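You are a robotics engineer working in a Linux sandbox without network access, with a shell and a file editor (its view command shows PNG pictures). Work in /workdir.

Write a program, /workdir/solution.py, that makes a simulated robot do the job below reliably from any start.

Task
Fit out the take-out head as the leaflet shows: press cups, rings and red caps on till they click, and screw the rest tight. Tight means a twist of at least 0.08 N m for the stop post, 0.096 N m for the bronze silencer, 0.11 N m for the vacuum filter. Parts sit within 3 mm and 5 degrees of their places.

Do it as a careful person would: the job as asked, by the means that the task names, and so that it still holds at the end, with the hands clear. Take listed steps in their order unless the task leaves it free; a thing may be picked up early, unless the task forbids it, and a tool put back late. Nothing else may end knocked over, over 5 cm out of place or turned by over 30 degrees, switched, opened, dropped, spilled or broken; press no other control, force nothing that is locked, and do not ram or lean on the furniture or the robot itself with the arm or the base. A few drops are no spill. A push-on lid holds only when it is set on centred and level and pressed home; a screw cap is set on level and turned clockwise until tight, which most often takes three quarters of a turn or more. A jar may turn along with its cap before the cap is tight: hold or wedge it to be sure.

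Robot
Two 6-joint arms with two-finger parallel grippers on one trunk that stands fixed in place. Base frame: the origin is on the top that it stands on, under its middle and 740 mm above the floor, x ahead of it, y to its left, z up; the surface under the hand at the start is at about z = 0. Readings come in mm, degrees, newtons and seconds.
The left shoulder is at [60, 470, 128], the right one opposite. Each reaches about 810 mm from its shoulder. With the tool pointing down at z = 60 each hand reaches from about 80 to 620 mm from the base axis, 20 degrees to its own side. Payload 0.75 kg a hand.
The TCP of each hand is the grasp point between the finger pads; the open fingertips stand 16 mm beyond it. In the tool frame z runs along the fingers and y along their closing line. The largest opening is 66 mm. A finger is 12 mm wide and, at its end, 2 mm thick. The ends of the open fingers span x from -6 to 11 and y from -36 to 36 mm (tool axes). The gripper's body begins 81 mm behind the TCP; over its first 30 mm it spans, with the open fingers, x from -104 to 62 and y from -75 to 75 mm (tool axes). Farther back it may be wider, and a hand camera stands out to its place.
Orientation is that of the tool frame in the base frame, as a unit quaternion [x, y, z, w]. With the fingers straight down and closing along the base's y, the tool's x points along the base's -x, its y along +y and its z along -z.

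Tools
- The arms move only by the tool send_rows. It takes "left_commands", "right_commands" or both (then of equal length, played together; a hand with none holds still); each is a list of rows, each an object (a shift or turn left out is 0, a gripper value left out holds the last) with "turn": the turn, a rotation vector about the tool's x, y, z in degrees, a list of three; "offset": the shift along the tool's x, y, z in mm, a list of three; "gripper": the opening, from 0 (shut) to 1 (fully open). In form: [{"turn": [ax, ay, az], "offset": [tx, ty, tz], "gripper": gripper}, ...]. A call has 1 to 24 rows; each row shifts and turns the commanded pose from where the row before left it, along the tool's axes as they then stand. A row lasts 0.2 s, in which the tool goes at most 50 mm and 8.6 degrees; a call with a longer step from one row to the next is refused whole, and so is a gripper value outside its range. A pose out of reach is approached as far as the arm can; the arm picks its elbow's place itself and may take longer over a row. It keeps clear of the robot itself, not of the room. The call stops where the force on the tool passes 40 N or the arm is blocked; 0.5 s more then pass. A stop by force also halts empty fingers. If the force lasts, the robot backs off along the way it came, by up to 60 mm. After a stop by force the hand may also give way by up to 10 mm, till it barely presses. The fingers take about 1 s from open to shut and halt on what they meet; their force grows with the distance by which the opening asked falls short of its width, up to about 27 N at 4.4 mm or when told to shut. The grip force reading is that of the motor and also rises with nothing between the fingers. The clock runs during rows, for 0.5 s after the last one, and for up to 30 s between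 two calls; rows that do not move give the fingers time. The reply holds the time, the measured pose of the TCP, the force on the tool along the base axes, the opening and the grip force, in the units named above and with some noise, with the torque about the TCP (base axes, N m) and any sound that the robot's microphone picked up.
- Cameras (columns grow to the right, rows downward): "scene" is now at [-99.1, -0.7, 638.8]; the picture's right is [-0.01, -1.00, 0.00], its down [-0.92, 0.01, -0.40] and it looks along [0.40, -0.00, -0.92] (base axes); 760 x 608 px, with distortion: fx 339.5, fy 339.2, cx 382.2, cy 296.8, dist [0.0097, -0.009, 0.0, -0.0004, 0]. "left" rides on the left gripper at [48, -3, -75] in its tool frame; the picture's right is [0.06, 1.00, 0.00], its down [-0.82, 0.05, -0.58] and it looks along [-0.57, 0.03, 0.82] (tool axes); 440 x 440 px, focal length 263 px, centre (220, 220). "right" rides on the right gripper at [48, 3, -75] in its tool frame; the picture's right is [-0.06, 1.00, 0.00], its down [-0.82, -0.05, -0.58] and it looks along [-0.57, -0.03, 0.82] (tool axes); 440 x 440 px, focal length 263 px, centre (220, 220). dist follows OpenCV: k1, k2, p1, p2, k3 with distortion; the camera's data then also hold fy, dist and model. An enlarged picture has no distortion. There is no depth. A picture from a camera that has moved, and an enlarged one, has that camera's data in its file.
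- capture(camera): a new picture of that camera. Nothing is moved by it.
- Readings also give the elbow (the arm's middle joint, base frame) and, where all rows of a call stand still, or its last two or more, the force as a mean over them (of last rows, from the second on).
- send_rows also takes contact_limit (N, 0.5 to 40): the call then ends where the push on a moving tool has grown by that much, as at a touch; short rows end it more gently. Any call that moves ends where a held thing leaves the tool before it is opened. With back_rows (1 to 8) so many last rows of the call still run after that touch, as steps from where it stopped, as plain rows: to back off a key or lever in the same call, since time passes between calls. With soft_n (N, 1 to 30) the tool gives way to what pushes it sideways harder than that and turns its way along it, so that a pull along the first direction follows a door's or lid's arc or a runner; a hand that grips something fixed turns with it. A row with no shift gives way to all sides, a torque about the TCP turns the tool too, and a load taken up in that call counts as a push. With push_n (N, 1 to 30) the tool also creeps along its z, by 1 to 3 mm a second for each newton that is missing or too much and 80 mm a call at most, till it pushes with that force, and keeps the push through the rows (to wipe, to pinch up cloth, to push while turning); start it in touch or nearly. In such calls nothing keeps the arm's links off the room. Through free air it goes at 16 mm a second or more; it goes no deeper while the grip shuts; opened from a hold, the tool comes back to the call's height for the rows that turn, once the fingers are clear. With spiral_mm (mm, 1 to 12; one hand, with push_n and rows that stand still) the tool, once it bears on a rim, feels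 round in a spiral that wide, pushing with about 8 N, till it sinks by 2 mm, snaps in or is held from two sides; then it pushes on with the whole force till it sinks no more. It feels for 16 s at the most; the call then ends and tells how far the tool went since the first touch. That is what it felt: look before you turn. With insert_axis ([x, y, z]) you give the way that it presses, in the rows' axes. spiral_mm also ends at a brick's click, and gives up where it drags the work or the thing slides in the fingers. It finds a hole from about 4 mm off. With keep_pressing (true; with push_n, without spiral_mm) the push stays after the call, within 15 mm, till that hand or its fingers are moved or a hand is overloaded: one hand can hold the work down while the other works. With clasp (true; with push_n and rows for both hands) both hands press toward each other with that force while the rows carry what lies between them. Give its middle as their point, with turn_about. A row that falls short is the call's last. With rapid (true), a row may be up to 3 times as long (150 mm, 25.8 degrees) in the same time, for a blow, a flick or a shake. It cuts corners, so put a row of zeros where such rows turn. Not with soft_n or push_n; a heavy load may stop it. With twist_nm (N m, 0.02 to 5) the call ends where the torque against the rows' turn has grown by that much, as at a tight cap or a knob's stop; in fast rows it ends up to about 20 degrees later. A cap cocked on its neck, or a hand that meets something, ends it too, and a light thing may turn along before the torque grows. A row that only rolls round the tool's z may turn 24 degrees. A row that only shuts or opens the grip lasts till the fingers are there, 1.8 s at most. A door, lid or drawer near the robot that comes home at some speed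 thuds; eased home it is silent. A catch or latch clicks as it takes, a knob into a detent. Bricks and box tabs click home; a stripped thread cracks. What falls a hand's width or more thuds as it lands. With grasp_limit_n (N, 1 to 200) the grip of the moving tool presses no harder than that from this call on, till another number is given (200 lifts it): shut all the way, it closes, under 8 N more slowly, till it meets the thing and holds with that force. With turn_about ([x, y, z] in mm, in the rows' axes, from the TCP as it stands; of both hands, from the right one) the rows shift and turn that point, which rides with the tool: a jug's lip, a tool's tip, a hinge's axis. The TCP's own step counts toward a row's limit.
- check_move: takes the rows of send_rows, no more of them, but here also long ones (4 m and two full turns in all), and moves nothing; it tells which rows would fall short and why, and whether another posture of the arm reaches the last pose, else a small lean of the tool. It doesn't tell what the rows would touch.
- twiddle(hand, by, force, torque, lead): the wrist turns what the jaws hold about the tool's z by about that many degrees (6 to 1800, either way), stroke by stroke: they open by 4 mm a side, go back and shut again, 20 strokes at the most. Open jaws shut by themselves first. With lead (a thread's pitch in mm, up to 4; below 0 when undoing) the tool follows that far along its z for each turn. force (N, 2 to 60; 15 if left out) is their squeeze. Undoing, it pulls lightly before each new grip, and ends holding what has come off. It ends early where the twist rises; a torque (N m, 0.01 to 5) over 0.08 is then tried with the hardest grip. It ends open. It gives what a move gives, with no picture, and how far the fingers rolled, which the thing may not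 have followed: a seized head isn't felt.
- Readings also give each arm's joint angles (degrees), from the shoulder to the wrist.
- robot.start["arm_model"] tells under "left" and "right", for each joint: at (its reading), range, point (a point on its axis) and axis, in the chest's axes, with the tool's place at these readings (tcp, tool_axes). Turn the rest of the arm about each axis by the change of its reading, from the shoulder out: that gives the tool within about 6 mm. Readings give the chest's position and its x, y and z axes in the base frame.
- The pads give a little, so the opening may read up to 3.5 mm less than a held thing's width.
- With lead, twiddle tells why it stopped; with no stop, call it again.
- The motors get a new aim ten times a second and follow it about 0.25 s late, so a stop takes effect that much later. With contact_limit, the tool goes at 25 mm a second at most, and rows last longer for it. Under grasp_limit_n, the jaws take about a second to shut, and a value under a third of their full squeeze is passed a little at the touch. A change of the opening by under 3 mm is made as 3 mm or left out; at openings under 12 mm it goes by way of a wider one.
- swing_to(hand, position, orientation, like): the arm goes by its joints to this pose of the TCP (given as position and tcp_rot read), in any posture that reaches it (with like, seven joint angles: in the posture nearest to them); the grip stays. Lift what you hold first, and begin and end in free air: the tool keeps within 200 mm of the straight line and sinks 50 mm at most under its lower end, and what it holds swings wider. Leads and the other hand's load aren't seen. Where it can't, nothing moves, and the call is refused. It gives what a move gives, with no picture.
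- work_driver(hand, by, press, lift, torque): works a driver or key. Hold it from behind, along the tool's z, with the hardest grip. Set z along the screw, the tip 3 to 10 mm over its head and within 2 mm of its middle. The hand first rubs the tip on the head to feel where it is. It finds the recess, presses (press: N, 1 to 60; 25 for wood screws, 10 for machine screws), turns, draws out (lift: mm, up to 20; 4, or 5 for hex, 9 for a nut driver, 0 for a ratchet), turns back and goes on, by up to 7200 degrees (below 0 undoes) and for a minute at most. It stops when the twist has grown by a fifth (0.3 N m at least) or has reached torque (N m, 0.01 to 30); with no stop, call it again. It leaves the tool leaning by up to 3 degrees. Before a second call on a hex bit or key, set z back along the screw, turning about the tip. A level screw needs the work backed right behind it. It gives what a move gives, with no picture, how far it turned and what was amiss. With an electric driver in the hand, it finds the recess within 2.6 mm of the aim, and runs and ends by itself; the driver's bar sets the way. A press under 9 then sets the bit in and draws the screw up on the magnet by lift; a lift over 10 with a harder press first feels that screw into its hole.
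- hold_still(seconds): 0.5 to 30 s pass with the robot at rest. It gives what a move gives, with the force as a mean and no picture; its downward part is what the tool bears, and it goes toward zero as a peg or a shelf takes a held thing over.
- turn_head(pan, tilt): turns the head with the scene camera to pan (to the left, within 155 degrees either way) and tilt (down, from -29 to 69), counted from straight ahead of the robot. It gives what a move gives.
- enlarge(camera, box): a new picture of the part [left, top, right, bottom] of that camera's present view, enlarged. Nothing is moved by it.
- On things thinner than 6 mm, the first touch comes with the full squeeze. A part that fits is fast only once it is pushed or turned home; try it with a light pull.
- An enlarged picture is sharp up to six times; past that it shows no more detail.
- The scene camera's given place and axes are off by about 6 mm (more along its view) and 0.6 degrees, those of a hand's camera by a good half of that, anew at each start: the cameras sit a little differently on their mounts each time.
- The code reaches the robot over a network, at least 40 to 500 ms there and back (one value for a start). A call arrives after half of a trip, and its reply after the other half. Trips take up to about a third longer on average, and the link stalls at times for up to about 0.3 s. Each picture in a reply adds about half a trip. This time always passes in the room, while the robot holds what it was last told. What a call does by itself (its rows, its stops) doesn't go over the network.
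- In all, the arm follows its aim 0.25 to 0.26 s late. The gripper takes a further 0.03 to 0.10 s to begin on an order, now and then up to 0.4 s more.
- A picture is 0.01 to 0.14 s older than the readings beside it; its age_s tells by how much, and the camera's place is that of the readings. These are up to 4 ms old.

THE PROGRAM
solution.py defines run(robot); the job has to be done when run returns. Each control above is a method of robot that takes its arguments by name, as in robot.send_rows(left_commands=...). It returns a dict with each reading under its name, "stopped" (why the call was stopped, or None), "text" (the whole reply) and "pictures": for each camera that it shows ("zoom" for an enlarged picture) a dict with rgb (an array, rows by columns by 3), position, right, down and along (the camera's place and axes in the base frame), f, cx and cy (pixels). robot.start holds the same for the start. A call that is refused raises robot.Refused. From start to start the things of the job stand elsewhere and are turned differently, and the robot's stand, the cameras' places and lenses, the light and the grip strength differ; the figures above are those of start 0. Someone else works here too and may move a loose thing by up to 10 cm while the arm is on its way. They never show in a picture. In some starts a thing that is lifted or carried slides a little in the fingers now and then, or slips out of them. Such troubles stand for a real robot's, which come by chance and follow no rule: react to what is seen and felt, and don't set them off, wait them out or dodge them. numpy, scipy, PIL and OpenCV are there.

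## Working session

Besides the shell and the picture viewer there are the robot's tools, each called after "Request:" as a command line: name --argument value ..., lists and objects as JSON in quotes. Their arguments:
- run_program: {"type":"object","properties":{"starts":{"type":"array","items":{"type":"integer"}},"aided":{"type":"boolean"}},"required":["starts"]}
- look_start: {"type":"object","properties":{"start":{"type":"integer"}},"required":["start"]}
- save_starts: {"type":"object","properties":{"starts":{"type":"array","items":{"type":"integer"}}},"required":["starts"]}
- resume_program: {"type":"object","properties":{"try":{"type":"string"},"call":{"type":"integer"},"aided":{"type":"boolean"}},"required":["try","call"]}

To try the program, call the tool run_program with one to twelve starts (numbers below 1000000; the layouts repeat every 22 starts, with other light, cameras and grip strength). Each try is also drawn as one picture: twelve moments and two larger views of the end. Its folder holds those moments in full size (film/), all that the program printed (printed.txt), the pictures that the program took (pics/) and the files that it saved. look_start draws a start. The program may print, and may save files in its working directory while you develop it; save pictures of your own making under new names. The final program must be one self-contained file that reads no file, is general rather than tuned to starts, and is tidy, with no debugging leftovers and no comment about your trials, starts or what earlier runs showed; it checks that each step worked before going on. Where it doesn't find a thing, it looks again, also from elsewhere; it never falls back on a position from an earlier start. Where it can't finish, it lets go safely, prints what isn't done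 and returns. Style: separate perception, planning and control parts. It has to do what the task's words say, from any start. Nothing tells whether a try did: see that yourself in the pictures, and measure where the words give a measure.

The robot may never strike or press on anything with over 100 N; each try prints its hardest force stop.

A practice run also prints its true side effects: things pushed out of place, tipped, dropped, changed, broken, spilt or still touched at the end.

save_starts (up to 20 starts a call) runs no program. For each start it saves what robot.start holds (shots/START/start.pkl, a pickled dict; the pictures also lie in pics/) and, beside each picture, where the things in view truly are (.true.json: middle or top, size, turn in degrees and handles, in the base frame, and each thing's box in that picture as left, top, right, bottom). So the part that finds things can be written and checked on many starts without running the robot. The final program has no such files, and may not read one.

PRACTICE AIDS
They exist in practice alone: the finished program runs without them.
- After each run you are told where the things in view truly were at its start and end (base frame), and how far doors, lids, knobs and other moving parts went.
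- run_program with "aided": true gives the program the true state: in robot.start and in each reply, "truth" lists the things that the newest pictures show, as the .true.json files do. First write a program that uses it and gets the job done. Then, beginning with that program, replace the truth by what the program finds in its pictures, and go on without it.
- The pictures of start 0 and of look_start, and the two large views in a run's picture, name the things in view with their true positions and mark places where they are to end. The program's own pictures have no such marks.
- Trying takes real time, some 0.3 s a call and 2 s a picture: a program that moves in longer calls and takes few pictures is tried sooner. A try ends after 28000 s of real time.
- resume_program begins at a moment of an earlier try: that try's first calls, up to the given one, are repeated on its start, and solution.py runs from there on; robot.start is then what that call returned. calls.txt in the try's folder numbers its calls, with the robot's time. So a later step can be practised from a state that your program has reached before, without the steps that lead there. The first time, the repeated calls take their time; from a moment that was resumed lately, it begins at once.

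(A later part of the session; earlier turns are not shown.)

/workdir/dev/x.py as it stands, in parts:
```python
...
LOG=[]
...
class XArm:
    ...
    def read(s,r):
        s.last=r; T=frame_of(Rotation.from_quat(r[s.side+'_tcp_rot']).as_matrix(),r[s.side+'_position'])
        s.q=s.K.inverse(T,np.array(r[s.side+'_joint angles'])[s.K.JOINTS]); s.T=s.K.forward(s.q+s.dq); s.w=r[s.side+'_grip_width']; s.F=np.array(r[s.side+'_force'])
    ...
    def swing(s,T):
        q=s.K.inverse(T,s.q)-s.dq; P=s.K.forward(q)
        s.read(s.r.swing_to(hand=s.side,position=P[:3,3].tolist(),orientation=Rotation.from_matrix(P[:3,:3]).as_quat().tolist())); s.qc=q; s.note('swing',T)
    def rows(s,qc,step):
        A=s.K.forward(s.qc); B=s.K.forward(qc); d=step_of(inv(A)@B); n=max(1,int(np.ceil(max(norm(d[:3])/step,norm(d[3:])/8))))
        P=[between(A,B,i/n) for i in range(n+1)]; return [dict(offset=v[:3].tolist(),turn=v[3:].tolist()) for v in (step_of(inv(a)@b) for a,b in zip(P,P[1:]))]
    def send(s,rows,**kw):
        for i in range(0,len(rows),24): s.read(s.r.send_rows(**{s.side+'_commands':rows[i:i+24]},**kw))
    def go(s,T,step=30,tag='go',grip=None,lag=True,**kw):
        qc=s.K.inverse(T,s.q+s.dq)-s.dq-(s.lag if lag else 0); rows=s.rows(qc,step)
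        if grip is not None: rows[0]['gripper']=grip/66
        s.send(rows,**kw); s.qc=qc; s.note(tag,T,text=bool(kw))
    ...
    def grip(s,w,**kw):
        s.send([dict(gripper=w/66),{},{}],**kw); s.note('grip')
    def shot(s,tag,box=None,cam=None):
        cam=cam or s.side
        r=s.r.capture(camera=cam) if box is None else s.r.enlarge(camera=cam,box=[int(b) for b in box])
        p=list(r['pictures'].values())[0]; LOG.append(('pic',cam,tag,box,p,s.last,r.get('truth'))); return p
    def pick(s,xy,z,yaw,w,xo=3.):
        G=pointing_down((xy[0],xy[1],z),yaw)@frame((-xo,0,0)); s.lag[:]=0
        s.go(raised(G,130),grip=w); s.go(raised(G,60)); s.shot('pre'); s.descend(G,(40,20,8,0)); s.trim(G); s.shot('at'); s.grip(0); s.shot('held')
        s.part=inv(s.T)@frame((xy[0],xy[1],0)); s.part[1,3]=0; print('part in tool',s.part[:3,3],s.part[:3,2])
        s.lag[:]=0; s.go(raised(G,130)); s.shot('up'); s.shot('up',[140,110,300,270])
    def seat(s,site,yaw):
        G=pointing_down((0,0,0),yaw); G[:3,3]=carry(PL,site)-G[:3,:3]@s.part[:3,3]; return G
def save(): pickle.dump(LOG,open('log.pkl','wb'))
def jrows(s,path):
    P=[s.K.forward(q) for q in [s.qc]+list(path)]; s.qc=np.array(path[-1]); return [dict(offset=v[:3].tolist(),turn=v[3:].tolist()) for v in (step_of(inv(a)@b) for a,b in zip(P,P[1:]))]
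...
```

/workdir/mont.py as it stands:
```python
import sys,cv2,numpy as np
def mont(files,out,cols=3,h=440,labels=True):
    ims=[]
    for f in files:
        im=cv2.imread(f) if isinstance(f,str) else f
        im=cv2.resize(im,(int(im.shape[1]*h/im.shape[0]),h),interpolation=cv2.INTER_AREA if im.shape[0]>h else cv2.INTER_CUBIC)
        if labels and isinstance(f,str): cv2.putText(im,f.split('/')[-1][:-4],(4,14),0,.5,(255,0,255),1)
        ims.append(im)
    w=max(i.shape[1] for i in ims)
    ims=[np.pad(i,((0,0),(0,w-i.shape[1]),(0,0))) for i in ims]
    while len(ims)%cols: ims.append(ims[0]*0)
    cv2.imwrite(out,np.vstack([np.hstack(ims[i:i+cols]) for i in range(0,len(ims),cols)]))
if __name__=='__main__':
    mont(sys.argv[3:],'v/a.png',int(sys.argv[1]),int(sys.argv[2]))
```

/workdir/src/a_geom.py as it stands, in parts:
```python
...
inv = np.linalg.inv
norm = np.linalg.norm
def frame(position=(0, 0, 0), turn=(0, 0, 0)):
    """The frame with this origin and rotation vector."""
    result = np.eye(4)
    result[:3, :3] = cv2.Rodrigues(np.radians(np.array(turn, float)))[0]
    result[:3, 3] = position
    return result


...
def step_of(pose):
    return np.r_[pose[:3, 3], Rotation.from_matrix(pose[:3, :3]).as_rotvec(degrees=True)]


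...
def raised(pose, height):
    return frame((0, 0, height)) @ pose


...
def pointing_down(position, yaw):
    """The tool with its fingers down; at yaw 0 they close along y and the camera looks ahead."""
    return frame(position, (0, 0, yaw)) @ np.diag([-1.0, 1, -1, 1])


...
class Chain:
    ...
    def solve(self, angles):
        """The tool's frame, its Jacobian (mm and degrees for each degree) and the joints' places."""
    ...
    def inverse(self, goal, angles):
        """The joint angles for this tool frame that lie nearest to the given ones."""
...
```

Request:
run_program --starts '[2]'

```text
start 2: the program ran to its end; ended at 238 s after 136 calls; force stops 0; side effects: none; picture: runs/010_start2/film.png
truly, at the start (base frame, mm): take-out head plate middle [171.0, 8.0, 25.0], turned -78.0 degrees; suction cup middle [202.0, 422.0, 13.0], turned -80.0 degrees; centring ring middle [126.0, -229.0, 18.0], turned -57.0 degrees; suction cup middle [210.0, 319.0, 13.0], turned -64.0 degrees; centring ring middle [51.0, -339.0, 18.0], turned -58.0 degrees; suction cup middle [220.0, 266.0, 13.0], turned -90.0 degrees; centring ring middle [249.0, -194.0, 18.0], turned -116.0 degrees; suction cup middle [300.0, 90.0, 13.0], turned -115.0 degrees; centring ring middle [244.0, -270.0, 18.0], turned -102.0 degrees; blanking cap middle [135.0, 289.0, 10.0], turned -109.0 degrees; stop post middle [70.0, 197.0, 21.0], turned -116.0 degrees; blanking cap middle [230.0, 187.0, 10.0], turned -123.0 degrees; stop post middle [101.0, 246.0, 21.0], turned -97.0 degrees; bronze silencer middle [62.0, -264.0, 19.0], turned -96.0 degrees; vacuum filter middle [75.0, 319.0, 20.0], turned -96.0 degrees; insulating tape middle [580.0, -520.0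, 10.0], turned -90.0 degrees
truly, at the end (base frame, mm): take-out head plate middle [171.0, 8.0, 25.0], turned -78.0 degrees; suction cup middle [202.0, 422.0, 13.0], turned -80.0 degrees; centring ring middle [126.0, -229.0, 18.0], turned -57.0 degrees; suction cup middle [210.0, 319.0, 13.0], turned -64.0 degrees; centring ring middle [51.0, -339.0, 18.0], turned -58.0 degrees; suction cup middle [220.0, 266.0, 13.0], turned -90.0 degrees; centring ring middle [249.0, -194.0, 18.0], turned -116.0 degrees; suction cup middle [300.0, 90.0, 13.0], turned -115.0 degrees; centring ring middle [244.0, -270.0, 18.0], turned -102.0 degrees; blanking cap middle [135.0, 289.0, 10.0], turned -109.0 degrees; stop post middle [70.0, 197.0, 21.0], turned -116.0 degrees; blanking cap middle [230.0, 187.0, 10.0], turned -123.0 degrees; stop post middle [101.0, 246.0, 21.0], turned -97.0 degrees; bronze silencer middle [62.0, -264.0, 19.0], turned -96.0 degrees; vacuum filter middle [75.0, 319.0, 20.0], turned -96.0 degrees; insulating tape middle [580.0, -520.0, 10.0], turned -90.0 degrees
.64  1.5   5.43  1.5 ] 
   lag [-0.04  0.11  0.3   0.13 -0.05  0.06] sd [0.07 0.09 0.06 0.13 0.06 0.08] xy err [0.71 0.36 0.02 0.19 0.38 0.59] z sd 0.55
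(150, 90) ease+side up [ 0.7  -3.3  -2.64  1.5   5.43  1.5 ] 
   lag [-0.1   0.17  0.32  0.09 -0.07 -0.14] sd [0.07 0.05 0.09 0.11 0.11 0.11] xy err [0.3  0.43 0.19 0.48 0.32 0.42] z sd 0.20
(150, 90) slow+side up [ 0.7  -3.3  -2.64  1.5   5.43  1.5 ] 
   lag [-0.13  0.03  0.48  0.2  -0.14 -0.16] sd [0.05 0.08 0.09 0.09 0.17 0.11] xy err [0.87 0.46 0.51 0.41 0.39 0.8 ] z sd 0.22
(150, 90) fast+side up [ 0.7  -3.3  -2.64  1.5   5.43  1.5 ] 
   lag [-0.12 -0.02  0.37  0.24  0.06 -0.12] sd [0.08 0.08 0.12 0.08 0.04 0.08] xy err [0.36 0.88 1.25 0.37 1.02 0.34] z sd 0.36
[[  0.38   0.37   0.2    0.4    0.5    0.68   0.49   0.69]
 [  0.02   0.23   2.07   2.18   2.08   2.09   2.21   2.53]
 [ -1.89  -2.79  -6.09  -6.89  -6.89  -7.99  -9.69 -10.8 ]]
go       t159 [150.26  94.97 124.27] err [  0.26   4.97 -20.73] [ 2.99  0.76 -0.16] lag [-0.22  2.15  1.24  0.03 -0.3  -0.39] F [ 0.2 -0.3 -7. ] w 65.9 0.0 
go       t161 [181.86 -44.61 135.09] err [ 1.86  5.39 -9.91] [ 1.24  0.38 -0.02] lag [-0.36 -0.25  2.34  0.09 -0.8  -0.38] F [-5.1 19.5 -5.3] w 65.9 0.0 
(180, -50) lin up [ 0.   -2.09 -3.74  0.    4.33  0.  ] 
   lag [-0.21  0.29  1.12  0.08 -0.47 -0.35] sd [0.02 0.16 0.29 0.07 0.22 0.11] xy err [0.51 0.47 0.69 0.24 1.02 1.1 ] z sd 1.69
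(180, -50) lin+side up [ 0.7  -2.09 -3.74  1.5   5.33  1.5 ] 
   lag [-0.13  0.4   0.8   0.33 -0.23 -0.17] sd [0.06 0.14 0.35 0.09 0.25 0.15] xy err [0.4  0.8  1.22 1.21 1.41 1.46] z sd 2.34
(180, -50) ease+side up [ 0.7  -2.09 -3.74  1.5   5.33  1.5 ] 
   lag [-0.16  0.43  0.98  0.42 -0.47 -0.15] sd [0.05 0.1  0.18 0.11 0.21 0.13] xy err [0.6  0.55 0.2  0.4  0.61 0.34] z sd 0.76
(180, -50) slow+side up [ 0.7  -2.09 -3.74  1.5   5.33  1.5 ] 
   lag [-0.17  0.19  1.34  0.33 -0.66 -0.14] sd [0.04 0.07 0.28 0.11 0.26 0.06] xy err [0.76 0.88 0.94 0.35 0.93 1.28] z sd 2.33
(180, -50) fast+side up [ 0.7  -2.09 -3.74  1.5   5.33  1.5 ] 
   lag [-0.17  0.39  1.03  0.29 -0.41 -0.1 ] sd [0.06 0.06 0.44 0.08 0.35 0.1 ] xy err [1.33 0.3  0.73 1.17 1.38 1.45] z sd 2.13
[[  0.09  -0.11   0.17   0.78   0.78   0.8    0.5    0.59]
 [ -0.39   0.34   0.16   0.55   0.55   2.09   2.1    1.8 ]
 [ -1.39  -3.8   -5.09  -5.06  -5.26  -9.38 -10.29 -10.48]]
go       t238 [181.81 -45.36 120.44] err [  1.81   4.64 -24.56] [2.33 0.74 0.03] lag [-0.37  1.1   2.77  0.18 -1.43 -0.34] F [-3.8 10.1 -5.6] w 65.9 0.1
```

```bash
cd /workdir && cut -c1-200 runs/010_start2/printed.txt | grep -v '^go'
```

```text
swing    t2 [201.19 201.08 201.58] err [1.19 1.08 1.58] [0.05 0.11 0.33] lag [-0.35 -0.05 -0.25  0.08  0.39 -0.03] F [ 0.1 -0.9  5.2] w 65.9 0.1 
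(200, 250) lin up [ 0.   -3.93 -2.99  0.    5.42 -0.  ] 
   lag [ 0.05 -0.15 -0.18  0.04  0.36 -0.1 ] sd [0.12 0.06 0.07 0.08 0.09 0.14] xy err [0.84 0.5  0.93 0.13 0.52 0.33] z sd 0.33
(200, 250) lin+side up [ 0.7  -3.93 -2.99  1.5   6.42  1.5 ] 
   lag [ 0.03 -0.17 -0.06  0.21  0.21  0.07] sd [0.11 0.09 0.11 0.07 0.06 0.11] xy err [0.64 0.86 0.3  0.34 0.8  1.26] z sd 0.42
(200, 250) ease+side up [ 0.7  -3.93 -2.99  1.5   6.42  1.5 ] 
   lag [-0.05 -0.16 -0.01  0.2   0.22 -0.01] sd [0.09 0.17 0.1  0.1  0.1  0.12] xy err [0.66 0.36 0.7  0.36 0.85 0.25] z sd 0.45
(200, 250) slow+side up [ 0.7  -3.93 -2.99  1.5   6.42  1.5 ] 
   lag [-0.13 -0.15  0.13  0.14  0.01 -0.22] sd [0.1  0.09 0.08 0.17 0.11 0.22] xy err [0.95 1.03 0.31 0.6  0.64 0.21] z sd 0.36
(200, 250) fast+side up [ 0.7  -3.93 -2.99  1.5   6.42  1.5 ] 
   lag [ 0.02 -0.22  0.04  0.1   0.15  0.15] sd [0.1  0.13 0.1  0.11 0.1  0.14] xy err [1.06 0.75 0.53 0.49 0.39 0.69] z sd 0.49
[[  0.36   0.35   0.34   0.34   0.24   0.33   0.23  -0.69]
 [ -0.18  -0.08   0.63   0.83   1.03   1.14   1.44   2.11]
 [ -2.3   -2.69  -5.27  -5.47  -5.76  -6.06  -6.46 -10.07]]
(150, 90) lin up [ 0.   -3.3  -2.64  0.    4.43  0.  ] 
   lag [-0.1   0.09  0.3  -0.03 -0.13 -0.19] sd [0.05 0.07 0.04 0.04 0.07 0.1 ] xy err [0.66 0.55 0.49 0.43 0.92 0.15] z sd 0.32
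(150, 90) lin+side up [ 0.7  -3.3  -2.64  1.5   5.43  1.5 ] 
   lag [-0.04  0.11  0.3   0.13 -0.05  0.06] sd [0.07 0.09 0.06 0.13 0.06 0.08] xy err [0.71 0.36 0.02 0.19 0.38 0.59] z sd 0.55
(150, 90) ease+side up [ 0.7  -3.3  -2.64  1.5   5.43  1.5 ] 
   lag [-0.1   0.17  0.32  0.09 -0.07 -0.14] sd [0.07 0.05 0.09 0.11 0.11 0.11] xy err [0.3  0.43 0.19 0.48 0.32 0.42] z sd 0.20
(150, 90) slow+side up [ 0.7  -3.3  -2.64  1.5   5.43  1.5 ] 
   lag [-0.13  0.03  0.48  0.2  -0.14 -0.16] sd [0.05 0.08 0.09 0.09 0.17 0.11] xy err [0.87 0.46 0.51 0.41 0.39 0.8 ] z sd 0.22
(150, 90) fast+side up [ 0.7  -3.3  -2.64  1.5   5.43  1.5 ] 
   lag [-0.12 -0.02  0.37  0.24  0.06 -0.12] sd [0.08 0.08 0.12 0.08 0.04 0.08] xy err [0.36 0.88 1.25 0.37 1.02 0.34] z sd 0.36
[[  0.38   0.37   0.2    0.4    0.5    0.68   0.49   0.69]
 [  0.02   0.23   2.07   2.18   2.08   2.09   2.21   2.53]
 [ -1.89  -2.79  -6.09  -6.89  -6.89  -7.99  -9.69 -10.8 ]]
(180, -50) lin up [ 0.   -2.09 -3.74  0.    4.33  0.  ] 
   lag [-0.21  0.29  1.12  0.08 -0.47 -0.35] sd [0.02 0.16 0.29 0.07 0.22 0.11] xy err [0.51 0.47 0.69 0.24 1.02 1.1 ] z sd 1.69
(180, -50) lin+side up [ 0.7  -2.09 -3.74  1.5   5.33  1.5 ] 
   lag [-0.13  0.4   0.8   0.33 -0.23 -0.17] sd [0.06 0.14 0.35 0.09 0.25 0.15] xy err [0.4  0.8  1.22 1.21 1.41 1.46] z sd 2.34
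(180, -50) ease+side up [ 0.7  -2.09 -3.74  1.5   5.33  1.5 ] 
   lag [-0.16  0.43  0.98  0.42 -0.47 -0.15] sd [0.05 0.1  0.18 0.11 0.21 0.13] xy err [0.6  0.55 0.2  0.4  0.61 0.34] z sd 0.76
(180, -50) slow+side up [ 0.7  -2.09 -3.74  1.5   5.33  1.5 ] 
   lag [-0.17  0.19  1.34  0.33 -0.66 -0.14] sd [0.04 0.07 0.28 0.11 0.26 0.06] xy err [0.76 0.88 0.94 0.35 0.93 1.28] z sd 2.33
(180, -50) fast+side up [ 0.7  -2.09 -3.74  1.5   5.33  1.5 ] 
   lag [-0.17  0.39  1.03  0.29 -0.41 -0.1 ] sd [0.06 0.06 0.44 0.08 0.35 0.1 ] xy err [1.33 0.3  0.73 1.17 1.38 1.45] z sd 2.13
[[  0.09  -0.11   0.17   0.78   0.78   0.8    0.5    0.59]
 [ -0.39   0.34   0.16   0.55   0.55   2.09   2.1    1.8 ]
 [ -1.39  -3.8   -5.09  -5.06  -5.26  -9.38 -10.29 -10.48]]
```

```bash
cd /workdir && cat >> dev/x.py <<'E'
def Q(s,T): return s.K.inverse(T,s.q+s.dq)-s.dq
def approach(s,G,tol=.5,n=6,h=22):
    q=Q(s,G); up=Q(s,raised(G,h))-q; up[2]=min(up[2],-2.5); up[1]-=1.5; up+=np.array([.5,0,0,1.,1,1.5]); Ls=[]
    s.send(s.rows(q+up-s.lag,30)); s.qc=q+up-s.lag
    for i in range(n):
        s.send(s.jrows([q-s.lag+up*k for k in [1,1,.7,.45,.25,.12,.04,0]])); Ls.append(s.q-s.qc); s.lag=np.mean(Ls[-2:],0); e=s.T[:3,3]-G[:3,3]
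        if norm(e[:2])<tol and abs(e[2])<1.5: break
    s.lag=s.q-s.qc; return e,i
def pick2(s,name,near,z,yaw,w,xo=1.,**kw):
    s.lag[:]=0; xy=near
    for i in range(4):
        s.go(pointing_down((*xy,z+110),yaw),grip=w,tag='hover'); s.shot('pre',cam='scene'); tr=LOG[-1][6]; s.shot('pre'); tr=list(tr)+list(LOG[-1][6])
        new=min([t['centre'][:2] for t in tr if name in t['name']],key=lambda c:norm(np.subtract(c,xy)))
        if norm(np.subtract(new,xy))<2: break
        xy=new
    G=pointing_down((*xy,z),yaw)@frame((-xo,0,0)); e,i=approach(s,raised(G,0),.7,h=30); s.shot('at'); s.grip(0,**kw)
    s.part=inv(s.T)@frame((*xy,0)); s.part[1,3]=0; print('part in tool',s.part[:3,3],s.part[:3,2])
    s.lag[:]=0; s.go(raised(G,130),tag='lift'); s.shot('up',[140,110,300,270])
def sink(s,G,hs,tag):
    out=[]
    for h in hs:
        s.send(s.jrows([Q(s,raised(G,h))-s.lag])); out.append(np.r_[h,s.T[:3,3]-G[:3,3],s.F])
        if 'click' in s.last['text']: print('CLICK',h)
    o=np.array(out); print(tag,'cmd',o[:,0],'\n     z  ',o[:,3].round(1),'\n     x',o[:,1].round(1),'y',o[:,2].round(1),'Fz',o[:,6].round(0))
XArm.Q=Q;XArm.approach=approach;XArm.pick2=pick2;XArm.sink=sink
E
cat > dev/e7.py <<'E'
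def run(robot):
  try:
    L=XArm(robot,'left')
    L.swing(pointing_down((70,197,200),-80))
    L.pick2('post',(70,197),27,-80,40)
    G=L.seat((36,124,32),-80); L.go(raised(G,100)); L.go(raised(G,40))
    for off in ((0,0),(1,0),(-1,0),(0,1),(0,-1),(2,0),(-2,0),(0,2),(0,-2),(0,0)):
        H=frame((*off,0))@G; e,i=L.approach(raised(H,10),.4); L.sink(H,(8,6,4,2,0,-2),'off %s e %s %d'%(off,e,i)); L.shot('in',[140,110,300,270]); L.go(raised(H,25),tag='up')
  finally: save()
E
cat src/a_geom.py dev/x.py dev/e7.py > solution.py
```

```text
(no output)
```

Request:
run_program --starts '[2]' --aided true

```text
start 2: the program ran to its end; ended at 168 s after 137 calls; force stops 0; side effects: to stop0 is still touched; picture: runs/011_start2/film.png
truly, at the start (base frame, mm): take-out head plate middle [171.0, 8.0, 25.0], turned -78.0 degrees; suction cup middle [202.0, 422.0, 13.0], turned -80.0 degrees; centring ring middle [126.0, -229.0, 18.0], turned -57.0 degrees; suction cup middle [210.0, 319.0, 13.0], turned -64.0 degrees; centring ring middle [51.0, -339.0, 18.0], turned -58.0 degrees; suction cup middle [220.0, 266.0, 13.0], turned -90.0 degrees; centring ring middle [249.0, -194.0, 18.0], turned -116.0 degrees; suction cup middle [300.0, 90.0, 13.0], turned -115.0 degrees; centring ring middle [244.0, -270.0, 18.0], turned -102.0 degrees; blanking cap middle [135.0, 289.0, 10.0], turned -109.0 degrees; stop post middle [70.0, 197.0, 21.0], turned -116.0 degrees; blanking cap middle [230.0, 187.0, 10.0], turned -123.0 degrees; stop post middle [101.0, 246.0, 21.0], turned -97.0 degrees; bronze silencer middle [62.0, -264.0, 19.0], turned -96.0 degrees; vacuum filter middle [75.0, 319.0, 20.0], turned -96.0 degrees; insulating tape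 middle [580.0, -520.0, 10.0], turned -90.0 degrees
truly, at the end (base frame, mm): take-out head plate middle [170.0, 16.0, 25.0], turned -77.0 degrees; suction cup middle [202.0, 422.0, 13.0], turned -80.0 degrees; centring ring middle [126.0, -229.0, 18.0], turned -57.0 degrees; suction cup middle [210.0, 319.0, 13.0], turned -64.0 degrees; centring ring middle [51.0, -339.0, 18.0], turned -58.0 degrees; suction cup middle [220.0, 266.0, 13.0], turned -90.0 degrees; centring ring middle [249.0, -194.0, 18.0], turned -116.0 degrees; centring ring middle [244.0, -270.0, 18.0], turned -102.0 degrees; blanking cap middle [135.0, 289.0, 10.0], turned -109.0 degrees; stop post middle [179.0, 139.0, 64.0], turned -120.0 degrees; stop post middle [101.0, 246.0, 21.0], turned -97.0 degrees; bronze silencer middle [62.0, -264.0, 19.0], turned -96.0 degrees; vacuum filter middle [75.0, 319.0, 20.0], turned -96.0 degrees; insulating tape middle [580.0, -520.0, 10.0], turned -90.0 degrees; leaflet middle [467.0, 38.0, 133.0], turned -93.0 degrees
f (0, 1) e [0.01 0.31 0.3 ] 2 cmd [ 8.  6.  4.  2.  0. -2.] 
     z   [7.2 6.  5.5 5.1 5.4 5.1] 
     x [1.2 1.3 1.4 1.5 1.6 1.9] y [ 0.3 -0.4 -0.7 -1.4 -1.9 -2.7] Fz [ 5.  5. 12. 15. 17. 21.]
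up       t87 [179.87 142.19  68.26] err [ -0.62   4.72 -15.2 ] [ 2.17  0.36 -0.11] lag [-0.17  1.6   0.96 -0.28 -0.27  0.19] F [-0.2  1.1 -6.8] w 17.8 24.9 
off (0, -1) e [-0.02 -0.32 -0.1 ] 1 cmd [ 8.  6.  4.  2.  0. -2.] 
     z   [7.8 6.3 5.1 4.9 4.7 4.1] 
     x [-0.2 -0.1 -0.2 -0.1  0.2  0.4] y [-0.1  0.3  0.4  0.1 -0.7 -1.8] Fz [ 5.  6. 10. 16. 19. 17.]
up       t98 [178.86 140.43  67.81] err [ -1.63   4.96 -15.65] [ 2.22  0.77 -0.1 ] lag [-0.19  1.61  1.06 -0.   -0.46 -0.23] F [-1.2  1.2 -7.3] w 17.8 25.2 
off (2, 0) e [-0.22  0.31  0.09] 4 cmd [ 8.  6.  4.  2.  0. -2.] 
     z   [7.6 6.  4.9 4.7 4.5 4.2] 
     x [-0.4 -0.1  0.1  0.4  0.8  0.8] y [ 0.5 -0.2 -0.9 -1.5 -2.3 -3.1] Fz [ 5.  5. 10. 10. 16. 16.]
up       t117 [180.85 141.05  67.41] err [ -1.64   4.58 -16.06] [2.15 0.85 0.15] lag [-0.35  1.46  1.21  0.01 -0.46 -0.13] F [ 0.5  0.9 -7.3] w 17.8 25.2 
off (-2, 0) e [ 0.3 -0.   0.1] 1 cmd [ 8.  6.  4.  2.  0. -2.] 
     z   [7.8 5.6 3.9 3.5 2.7 1.7] 
     x [0.4 0.4 0.5 0.6 0.6 0.3] y [0.1 0.  0.1 0.3 0.5 1.2] Fz [ 6.  6.  7. 11. 15. 17.]
up       t129 [177.37 141.41  66.95] err [ -1.12   4.94 -16.51] [ 2.31  0.54 -0.27] lag [-0.23  1.5   1.11 -0.19 -0.4  -0.12] F [-0.9  1.5 -8.4] w 17.8 25.1 
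off (0, 2) e [-0.01  0.27  0.35] 1 cmd [ 8.  6.  4.  2.  0. -2.] 
     z   [7.3 6.1 4.8 4.3 3.7 1.6] 
     x [-0.6 -0.3 -0.1 -0.2 -0.7 -1.2] y [ 0.6  0.4 -0.8 -1.1 -1.1 -0.6] Fz [ 5.  6.  8. 10. 13. 19.]
up       t141 [178.36 143.47  66.83] err [ -2.12   5.   -16.63] [ 2.14  0.85 -0.43] lag [-0.28  1.39  1.31 -0.12 -0.59 -0.42] F [-1.2 -1.  -7.7] w 17.8 25.0 
off (0, -2) e [-0.04  0.27 -0.09] 2 cmd [ 8.  6.  4.  2.  0. -2.] 
     z   [7.1 6.  4.6 3.9 3.8 3.4] 
     x [0.4 0.4 0.8 0.8 1.1 1.3] y [ 1.2  0.9  0.2 -0.1 -0.6 -1.3] Fz [ 3.  4.  5. 12. 11. 15.]
up       t155 [179.46 139.91  67.43] err [ -1.03   5.44 -16.03] [ 2.4   0.62 -0.1 ] lag [-0.27  1.34  1.26 -0.28 -0.32 -0.01] F [ 0.3  0.5 -8.8] w 17.6 24.9 
off (0, 0) e [-0.2   0.29  0.9 ] 1 cmd [ 8.  6.  4.  2.  0. -2.] 
     z   [7.  5.6 4.7 4.5 4.4 4. ] 
     x [-0.3 -0.1  0.  -0.   0.1  0.2] y [ 0.5 -0.2 -0.5 -1.  -1.4 -2.3] Fz [ 4.  5. 10. 12. 16. 18.]
up       t168 [179.08 141.21  68.73] err [ -1.41   4.74 -14.73] [ 2.24  0.61 -0.1 ] lag [-0.31  1.11  1.05 -0.19 -0.01  0.04] F [-0.9  1.6 -7.3] w 17.6 25.4
```

```bash
cd /workdir && cut -c1-200 runs/011_start2/printed.txt | grep -v '^go\|^up'; P=runs/011_start2/pics; python mont.py 6 280 $(ls $P/*zoom.png)
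```

```text
swing    t2 [ 70.77 195.65 193.37] err [ 0.77 -1.35 -6.63] [1.63 0.09 0.31] lag [-0.17  1.5  -0.1   0.03  0.24  0.14] F [  0.5 -11.7   3.8] w 65.9 0.1 
hover    t3 [ 69.76 196.66 139.65] err [-0.24 -0.34  2.65] [ 0.1  -0.04 -0.17] lag [ 0.09 -0.04 -0.5  -0.05  0.64 -0.07] F [-0.5 -0.8  5.1] w 40.0 0.0 
grip     t14 [ 70.75 196.67  26.46]  lag [-0.2  -0.06 -0.11  0.19  0.27 -0.18] F [-0.4  0.9  9.1] w 17.6 25.3 
part in tool [ 0.31  0.   26.46] [ 0.01 -0.   -1.  ]
lift     t16 [ 70.29 198.49 145.69] err [  0.12   2.47 -11.31] [ 2.21 -0.04  0.15] lag [ 0.04  1.62  0.72 -0.12 -0.13  0.23] F [ 0.4 -1.2 -8.2] w 17.6 25.0 
off (0, 0) e [-0.1  -0.11 -0.29] 5 cmd [ 8.  6.  4.  2.  0. -2.] 
     z   [8.3 5.6 4.5 2.1 2.1 2. ] 
     x [-0.2 -0.4 -0.2 -0.4 -0.4 -0.4] y [ 0.   0.1  0.1 -0.1 -0.1 -0.1] Fz [ 5.  5.  6. 11. 16. 21.]
off (1, 0) e [-0.22 -0.03  0.02] 1 cmd [ 8.  6.  4.  2.  0. -2.] 
     z   [7.3 7.2 7.1 6.3 6.1 5.4] 
     x [0.8 0.8 1.  1.2 1.7 2. ] y [ 1.   0.9  0.5 -0.4 -1.5 -2.7] Fz [ 6. 11. 14. 14. 16. 17.]
off (-1, 0) e [0.71 0.37 0.12] 5 cmd [ 8.  6.  4.  2.  0. -2.] 
     z   [8.1 6.7 5.8 5.6 5.2 5. ] 
     x [0.7 0.5 0.5 0.6 0.6 0.8] y [ 0.1 -0.4 -0.2 -0.6 -1.3 -2.6] Fz [ 5.  6. 11. 16. 17. 19.]
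off (0, 1) e [0.01 0.31 0.3 ] 2 cmd [ 8.  6.  4.  2.  0. -2.] 
     z   [7.2 6.  5.5 5.1 5.4 5.1] 
     x [1.2 1.3 1.4 1.5 1.6 1.9] y [ 0.3 -0.4 -0.7 -1.4 -1.9 -2.7] Fz [ 5.  5. 12. 15. 17. 21.]
off (0, -1) e [-0.02 -0.32 -0.1 ] 1 cmd [ 8.  6.  4.  2.  0. -2.] 
     z   [7.8 6.3 5.1 4.9 4.7 4.1] 
     x [-0.2 -0.1 -0.2 -0.1  0.2  0.4] y [-0.1  0.3  0.4  0.1 -0.7 -1.8] Fz [ 5.  6. 10. 16. 19. 17.]
off (2, 0) e [-0.22  0.31  0.09] 4 cmd [ 8.  6.  4.  2.  0. -2.] 
     z   [7.6 6.  4.9 4.7 4.5 4.2] 
     x [-0.4 -0.1  0.1  0.4  0.8  0.8] y [ 0.5 -0.2 -0.9 -1.5 -2.3 -3.1] Fz [ 5.  5. 10. 10. 16. 16.]
off (-2, 0) e [ 0.3 -0.   0.1] 1 cmd [ 8.  6.  4.  2.  0. -2.] 
     z   [7.8 5.6 3.9 3.5 2.7 1.7] 
     x [0.4 0.4 0.5 0.6 0.6 0.3] y [0.1 0.  0.1 0.3 0.5 1.2] Fz [ 6.  6.  7. 11. 15. 17.]
off (0, 2) e [-0.01  0.27  0.35] 1 cmd [ 8.  6.  4.  2.  0. -2.] 
     z   [7.3 6.1 4.8 4.3 3.7 1.6] 
     x [-0.6 -0.3 -0.1 -0.2 -0.7 -1.2] y [ 0.6  0.4 -0.8 -1.1 -1.1 -0.6] Fz [ 5.  6.  8. 10. 13. 19.]
off (0, -2) e [-0.04  0.27 -0.09] 2 cmd [ 8.  6.  4.  2.  0. -2.] 
     z   [7.1 6.  4.6 3.9 3.8 3.4] 
     x [0.4 0.4 0.8 0.8 1.1 1.3] y [ 1.2  0.9  0.2 -0.1 -0.6 -1.3] Fz [ 3.  4.  5. 12. 11. 15.]
off (0, 0) e [-0.2   0.29  0.9 ] 1 cmd [ 8.  6.  4.  2.  0. -2.] 
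     z   [7.  5.6 4.7 4.5 4.4 4. ] 
     x [-0.3 -0.1  0.  -0.   0.1  0.2] y [ 0.5 -0.2 -0.5 -1.  -1.4 -2.3] Fz [ 4.  5. 10. 12. 16. 18.]
```

View /workdir/v/a.png

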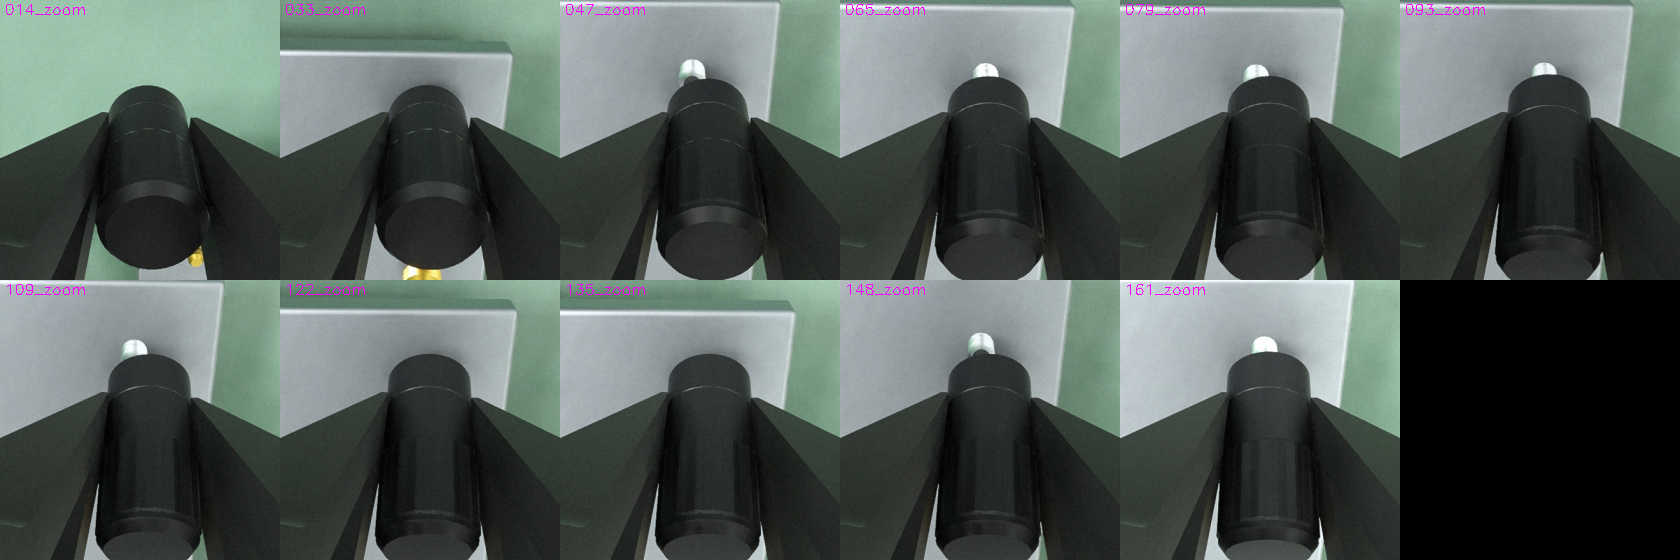

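```bash
cd /workdir && cat > dev/e8.py <<'E'
def run(robot):
  try:
    rng=np.random.default_rng(1)
    A=[XArm(robot,s) for s in ('left','right')]
    for L in A: L.dq[:]=0; L.read(robot.start); L.note=lambda *a,**k:None
    for L,sg in zip(A,(1,-1)): L.swing(pointing_down((300,sg*470,250),0))
    def rec(L,tag,q0): LOG.append((tag,L.side,L.qc.copy(),L.q.copy(),q0,np.r_[L.F,L.last[L.side+'_ft_torque']],L.K.solve(L.q)))
    for L,sg in zip(A,(1,-1)):
        for xy in ((230,440),(200,250),(170,120),(160,10),(150,-70)):
            G=pointing_down((xy[0],sg*xy[1],125),-sg*60); L.swing(raised(G,50)); q=L.Q(G); up=L.Q(raised(G,25))-q+[1,-1,0,1.5,1,1.5]
            for k in range(2):
                for prof in ([.7,.45,.25,.12,.04,0],[.3,.55,.75,.9,1,1.2,1.4]):
                    if prof[0]==.7: L.send(L.rows(q+up,30)); L.qc=q+up
                    q0=L.q.copy(); L.send(L.jrows([q+up*s for s in prof])); rec(L,'down' if prof[0]==.7 else 'up',q0)
        L.swing(pointing_down((300,sg*470,250),0))
    L=A[0]; G=pointing_down((250,300,200),0); L.swing(G); L.send([dict(offset=[0,0,-20]),dict(offset=[0,0,20])]); print(L.T[:3,3])
    for i in range(2):
        L.send([dict(offset=[0,0,-40],turn=[8,0,0]),dict(turn=[-8,0,0]),dict(offset=[0,0,40])]*8); print('loop',L.T[:3,3],step_of(L.T@inv(G))[3:])
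    for i in range(2):
        L.send([dict(offset=[0.04,0,0.14],turn=[.04,0,0])]*24); print('tiny',L.T[:3,3],step_of(L.T@inv(G))[3:])
    for i in range(3):
        for j in range(8): L.send([dict(offset=[0,0,-20]),dict(offset=[0,0,20])])
        print('calls',L.T[:3,3],step_of(L.T@inv(G))[3:])
  finally: save()
E
cat src/a_geom.py dev/x.py dev/e8.py > solution.py
```

```text
(no output)
```

Request:
run_program --starts '[2,0,1]'

```text
start 2: the program ran to its end; ended at 172 s after 104 calls; force stops 0; side effects: none; picture: runs/012_start2/film.png
truly, at the start (base frame, mm): take-out head plate middle [171.0, 8.0, 25.0], turned -78.0 degrees; suction cup middle [202.0, 422.0, 13.0], turned -80.0 degrees; centring ring middle [126.0, -229.0, 18.0], turned -57.0 degrees; suction cup middle [210.0, 319.0, 13.0], turned -64.0 degrees; centring ring middle [51.0, -339.0, 18.0], turned -58.0 degrees; suction cup middle [220.0, 266.0, 13.0], turned -90.0 degrees; centring ring middle [249.0, -194.0, 18.0], turned -116.0 degrees; suction cup middle [300.0, 90.0, 13.0], turned -115.0 degrees; centring ring middle [244.0, -270.0, 18.0], turned -102.0 degrees; blanking cap middle [135.0, 289.0, 10.0], turned -109.0 degrees; stop post middle [70.0, 197.0, 21.0], turned -116.0 degrees; blanking cap middle [230.0, 187.0, 10.0], turned -123.0 degrees; stop post middle [101.0, 246.0, 21.0], turned -97.0 degrees; bronze silencer middle [62.0, -264.0, 19.0], turned -96.0 degrees; vacuum filter middle [75.0, 319.0, 20.0], turned -96.0 degrees; insulating tape middle [580.0, -520.0, 10.0], turned -90.0 degrees
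truly, at the end (base frame, mm): take-out head plate middle [171.0, 8.0, 25.0], turned -78.0 degrees; suction cup middle [202.0, 422.0, 13.0], turned -80.0 degrees; centring ring middle [126.0, -229.0, 18.0], turned -57.0 degrees; suction cup middle [210.0, 319.0, 13.0], turned -64.0 degrees; centring ring middle [51.0, -339.0, 18.0], turned -58.0 degrees; suction cup middle [220.0, 266.0, 13.0], turned -90.0 degrees; centring ring middle [249.0, -194.0, 18.0], turned -116.0 degrees; suction cup middle [300.0, 90.0, 13.0], turned -115.0 degrees; centring ring middle [244.0, -270.0, 18.0], turned -102.0 degrees; blanking cap middle [135.0, 289.0, 10.0], turned -109.0 degrees; stop post middle [70.0, 197.0, 21.0], turned -116.0 degrees; blanking cap middle [230.0, 187.0, 10.0], turned -123.0 degrees; stop post middle [101.0, 246.0, 21.0], turned -97.0 degrees; bronze silencer middle [62.0, -264.0, 19.0], turned -96.0 degrees; vacuum filter middle [75.0, 319.0, 20.0], turned -96.0 degrees; leaflet middle [467.0, 38.0, 133.0], turned -93.0 degrees
[249.8 300.1 201.8]
loop [249.  301.2 203.1] [-0.23  0.11  0.11]
loop [249.2 300.4 202.2] [-0.11  0.11  0.23]
tiny [249.7 300.3 197.5] [-0.34  0.23  0.34]
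tiny [249.8 299.5 191.8] [-1.15  0.57 -0.23]
calls [249.6 299.4 193.1] [-1.26  0.57 -0.23]
calls [249.6 299.9 192.4] [-1.26  0.57 -0.23]
calls [250.3 299.5 194.6] [-1.38  0.34 -0.23]

start 0: the program ran to its end; ended at 173 s after 104 calls; force stops 0; side effects: none; picture: runs/012_start0/film.png
truly, at the start (base frame, mm): take-out head plate middle [144.0, -1.0, 25.0], turned -98.0 degrees; suction cup middle [362.0, 200.0, 13.0], turned -55.0 degrees; centring ring middle [143.0, -203.0, 18.0], turned -83.0 degrees; suction cup middle [129.0, 252.0, 13.0], turned -112.0 degrees; centring ring middle [127.0, -278.0, 18.0], turned -79.0 degrees; suction cup middle [307.0, 150.0, 13.0], turned -70.0 degrees; centring ring middle [199.0, -272.0, 18.0], turned -95.0 degrees; suction cup middle [230.0, 175.0, 13.0], turned -91.0 degrees; centring ring middle [252.0, -345.0, 18.0], turned -75.0 degrees; blanking cap middle [183.0, 224.0, 10.0], turned -83.0 degrees; stop post middle [49.0, 195.0, 21.0], turned -124.0 degrees; blanking cap middle [265.0, 135.0, 10.0], turned -91.0 degrees; stop post middle [141.0, 174.0, 21.0], turned -116.0 degrees; bronze silencer middle [212.0, -215.0, 19.0], turned -57.0 degrees; vacuum filter middle [207.0, 333.0, 20.0], turned -93.0 degrees; leaflet middle [468.0, -148.0, 133.0], turned -108.0 degrees
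truly, at the end (base frame, mm): take-out head plate middle [144.0, -1.0, 25.0], turned -98.0 degrees; suction cup middle [362.0, 200.0, 13.0], turned -55.0 degrees; centring ring middle [143.0, -203.0, 18.0], turned -83.0 degrees; suction cup middle [129.0, 252.0, 13.0], turned -112.0 degrees; centring ring middle [127.0, -278.0, 18.0], turned -79.0 degrees; suction cup middle [307.0, 150.0, 13.0], turned -70.0 degrees; centring ring middle [199.0, -272.0, 18.0], turned -95.0 degrees; suction cup middle [230.0, 175.0, 13.0], turned -91.0 degrees; centring ring middle [252.0, -345.0, 18.0], turned -75.0 degrees; blanking cap middle [183.0, 224.0, 10.0], turned -83.0 degrees; stop post middle [49.0, 195.0, 21.0], turned -124.0 degrees; blanking cap middle [265.0, 135.0, 10.0], turned -91.0 degrees; stop post middle [141.0, 174.0, 21.0], turned -116.0 degrees; bronze silencer middle [212.0, -215.0, 19.0], turned -57.0 degrees; vacuum filter middle [207.0, 333.0, 20.0], turned -93.0 degrees; insulating tape middle [580.0, -570.0, 10.0], turned -90.0 degrees
[250.  300.9 201. ]
loop [250.1 300.2 202.7] [-0.11 -0.   -0.11]
loop [249.9 301.6 202.7] [-0.23  0.11  0.23]
tiny [250.  299.7 196.9] [-0.46  0.23  0.23]
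tiny [250.2 299.6 192.9] [-1.38  0.8  -0.23]
calls [250.2 299.4 193.6] [-1.49  0.69 -0.23]
calls [250.5 299.1 194. ] [-1.72  0.57 -0.23]
calls [248.9 300.3 192.7] [-1.26  0.8   0.23]

start 1: the program ran to its end; ended at 173 s after 104 calls; force stops 0; side effects: none; picture: runs/012_start1/film.png
truly, at the start (base frame, mm): take-out head plate middle [197.0, -23.0, 25.0], turned -93.0 degrees; suction cup middle [325.0, 345.0, 13.0], turned -105.0 degrees; centring ring middle [118.0, -306.0, 18.0], turned -89.0 degrees; suction cup middle [167.0, 322.0, 13.0], turned -97.0 degrees; centring ring middle [174.0, -323.0, 18.0], turned -94.0 degrees; suction cup middle [146.0, 223.0, 13.0], turned -99.0 degrees; centring ring middle [246.0, -222.0, 18.0], turned -65.0 degrees; suction cup middle [226.0, 176.0, 13.0], turned -72.0 degrees; centring ring middle [257.0, -339.0, 18.0], turned -67.0 degrees; blanking cap middle [219.0, 260.0, 10.0], turned -122.0 degrees; stop post middle [86.0, 252.0, 21.0], turned -81.0 degrees; blanking cap middle [102.0, 213.0, 10.0], turned -69.0 degrees; stop post middle [39.0, 131.0, 21.0], turned -66.0 degrees; bronze silencer middle [101.0, -171.0, 19.0], turned -89.0 degrees; vacuum filter middle [308.0, 180.0, 20.0], turned -68.0 degrees; leaflet middle [446.0, -180.0, 133.0], turned -85.0 degrees
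truly, at the end (base frame, mm): take-out head plate middle [197.0, -23.0, 25.0], turned -93.0 degrees; suction cup middle [325.0, 345.0, 13.0], turned -105.0 degrees; centring ring middle [118.0, -306.0, 18.0], turned -89.0 degrees; suction cup middle [167.0, 322.0, 13.0], turned -97.0 degrees; centring ring middle [174.0, -323.0, 18.0], turned -94.0 degrees; suction cup middle [146.0, 223.0, 13.0], turned -99.0 degrees; centring ring middle [246.0, -222.0, 18.0], turned -65.0 degrees; suction cup middle [226.0, 176.0, 13.0], turned -72.0 degrees; centring ring middle [257.0, -339.0, 18.0], turned -67.0 degrees; blanking cap middle [219.0, 260.0, 10.0], turned -122.0 degrees; stop post middle [86.0, 252.0, 21.0], turned -81.0 degrees; blanking cap middle [102.0, 213.0, 10.0], turned -69.0 degrees; stop post middle [39.0, 131.0, 21.0], turned -66.0 degrees; bronze silencer middle [101.0, -171.0, 19.0], turned -89.0 degrees; vacuum filter middle [308.0, 180.0, 20.0], turned -68.0 degrees; leaflet middle [446.0, -180.0, 133.0], turned -85.0 degrees
[249.5 300.7 200.4]
loop [248.9 300.8 201.6] [-0.11  0.23 -0.  ]
loop [248.6 300.4 201.8] [-0.11  0.23  0.11]
tiny [250.1 299.9 196.2] [-0.69  0.46  0.11]
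tiny [250.1 299.5 192.7] [-1.15  0.46  0.11]
calls [250.1 300.5 193.4] [-1.15  0.57  0.23]
calls [250.1 299.8 194. ] [-1.26  0.46  0.11]
calls [250.  300.3 192.7] [-1.15  0.46  0.11]
```

```bash
cd /workdir && cat > dev/a11.py <<'E'
import pickle,numpy as np
np.set_printoptions(formatter={'float':lambda x:'%6.2f'%x},linewidth=200)
A=[]
for s in (2,0,1):
    L=pickle.load(open(f'runs/012_start{s}/log.pkl','rb'))
    for tag,side,qc,q,q0,w,(T,J,P) in L:
        Jm=J.copy(); Jm[:3]=np.degrees(J[:3])/1000; tau=Jm.T@w
        r=np.hypot(*(T[:2,3]-P[1][:2])); A.append((s,side,tag,r,q-qc,tau,q))
for s in (2,0,1):
  for side in ('left','right'):
    if side=='right' and s!=0: continue
    print(s,side)
    B=[a for a in A if a[0]==s and a[1]==side]
    for i in range(0,20,4):
        d=B[i:i+4:2];u=B[i+1:i+4:2]; m=lambda X,k:np.mean([x[k] for x in X],0)
        print('r%4.0f'%B[i][3],'down',m(d,4),'up',m(u,4),'|tau',m(d,5)[:5],m(u,5)[:5])
for j in range(6):
    X=np.array([[a[5][j],1,a[3]/400-1] for a in A]); y=np.array([a[4][j] for a in A]); c=np.linalg.lstsq(X,y,rcond=None)[0]; print(j,c,'%.3f'%(y-X@c).std())
E
python dev/a11.py
```

```text
2 left
r 172 down [ -0.08  -0.41  -0.05   0.16   0.21  -0.05] up [ -0.10   1.04   0.87  -0.21  -0.26  -0.32] |tau [  0.08  -0.70  -1.43   0.22   0.29] [ -0.09   1.05   1.35  -0.29  -0.82]
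r 261 down [ -0.07  -0.15  -0.04   0.33   0.04   0.01] up [ -0.02   1.56   0.83  -0.28  -0.29  -0.11] |tau [  0.21  -1.21  -1.34   0.25   0.30] [ -0.16   1.80   1.52  -0.25  -0.69]
r 367 down [  0.09   0.00  -0.10   0.20   0.31  -0.03] up [ -0.14   2.22   0.66  -0.16  -0.01  -0.45] |tau [  0.12  -1.54  -1.62   0.15  -0.02] [ -0.10   2.59   1.74  -0.23  -0.53]
r 470 down [  0.01   0.17  -0.11   0.31   0.37   0.08] up [ -0.04   2.44   0.92  -0.24  -0.33  -0.38] |tau [  0.16  -2.41  -2.05   0.19  -0.21] [ -0.04   3.11   1.99  -0.16  -0.24]
r 546 down [  0.07   2.65  -0.33   0.14   0.39   0.00] up [ -0.01   2.29   1.15  -0.33  -0.36  -0.03] |tau [  0.15  -2.39  -5.63   0.12  -4.67] [  0.02   3.36   2.57  -0.11   0.81]
0 left
r 173 down [ -0.15  -0.06  -0.22   0.10   0.20   0.03] up [ -0.31   0.87   0.88  -0.01  -0.33  -0.36] |tau [ -0.19  -0.74  -1.26  -0.13   0.39] [  0.05   1.06   1.48  -0.10  -0.73]
r 260 down [ -0.06  -0.15  -0.12   0.22   0.16  -0.09] up [  0.04   1.67   0.75  -0.17  -0.25  -0.23] |tau [  0.23  -1.44  -1.96   0.25   0.03] [ -0.19   1.72   1.63  -0.27  -0.55]
r 366 down [  0.07   0.08  -0.09   0.08   0.18  -0.01] up [ -0.11   1.95   0.89  -0.19  -0.34  -0.26] |tau [ -0.18  -1.77  -2.11  -0.02  -0.25] [ -0.11   2.65   2.14  -0.22  -0.28]
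r 470 down [  0.05   0.24  -0.12   0.27   0.35   0.21] up [ -0.11   2.34   1.15  -0.15  -0.38  -0.26] |tau [  0.05  -2.20  -2.08   0.15  -0.36] [ -0.16   3.10   1.99  -0.19  -0.21]
r 546 down [  0.13   2.87  -0.21   0.18   0.38   0.31] up [  0.02   2.31   1.05  -0.17  -0.38  -0.14] |tau [  0.07  -2.12  -6.00   0.12  -5.22] [  0.01   3.50   2.83  -0.12   1.05]
0 right
r 171 down [ -0.02  -0.15  -0.11   0.22   0.52  -0.13] up [ -0.08   0.88   0.77  -0.27  -0.38  -0.27] |tau [  0.27  -0.75  -1.32   0.45   0.43] [ -0.09   0.99   1.55  -0.29  -0.59]
r 260 down [  0.09  -0.07  -0.09   0.25   0.36   0.25] up [ -0.20   1.21   0.93  -0.14  -0.37  -0.11] |tau [  0.10  -1.07  -1.36   0.19   0.22] [ -0.15   1.65   1.58  -0.32  -0.56]
r 367 down [  0.10   0.07  -0.02   0.24   0.28   0.15] up [ -0.15   1.86   0.71  -0.23  -0.27  -0.33] |tau [  0.09  -1.37  -1.14   0.13   0.20] [  0.11   2.23   1.61  -0.15  -0.42]
r 469 down [  0.05   0.14   0.22   0.15   0.16  -0.07] up [ -0.13   2.29   1.04  -0.25  -0.46  -0.06] |tau [ -0.19  -1.87  -1.52   0.01  -0.05] [ -0.26   2.64   1.69  -0.26  -0.24]
r 546 down [  0.17   2.11  -0.33   0.22   0.39   0.31] up [ -0.12   2.14   1.14  -0.35  -0.35  -0.18] |tau [  0.15  -1.11  -2.75   0.17  -2.31] [  0.08   3.42   2.45  -0.10   0.60]
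1 left
r 173 down [ -0.05  -0.06  -0.11   0.23   0.25   0.17] up [  0.11   0.82   0.75  -0.35  -0.21  -0.19] |tau [  0.15  -0.59  -1.12   0.33   0.30] [ -0.20   0.82   1.18  -0.40  -0.57]
r 261 down [ -0.01   0.05  -0.08   0.33   0.14  -0.13] up [ -0.07   1.26   0.81  -0.27  -0.30  -0.15] |tau [ -0.06  -1.14  -1.58   0.15   0.07] [ -0.29   1.43   1.34  -0.42  -0.45]
r 366 down [  0.08   0.19  -0.06   0.20   0.24  -0.04] up [ -0.07   1.70   0.93  -0.22  -0.33  -0.16] |tau [ -0.01  -1.47  -1.58   0.10  -0.08] [ -0.27   1.79   1.18  -0.33  -0.42]
r 470 down [ -0.06   0.26   0.07   0.27   0.22  -0.04] up [ -0.11   2.36   0.76  -0.28  -0.12  -0.13] |tau [  0.05  -1.93  -1.69   0.13  -0.22] [ -0.32   2.40   1.29  -0.32  -0.39]
r 547 down [  0.11   2.41  -0.09   0.26   0.26   0.37] up [ -0.04   2.08   1.13  -0.41  -0.48  -0.03] |tau [  0.45  -1.72  -4.70   0.26  -4.04] [  0.09   3.24   2.08  -0.10   0.32]
0 [  0.13  -0.02   0.09] 0.114
1 [  0.29   1.20   1.69] 0.564
2 [  0.23   0.52   0.43] 0.271
3 [  0.87   0.01  -0.01] 0.162
4 [ -0.08  -0.08  -0.14] 0.346
5 [  2.17  -0.05   0.14] 0.188
```

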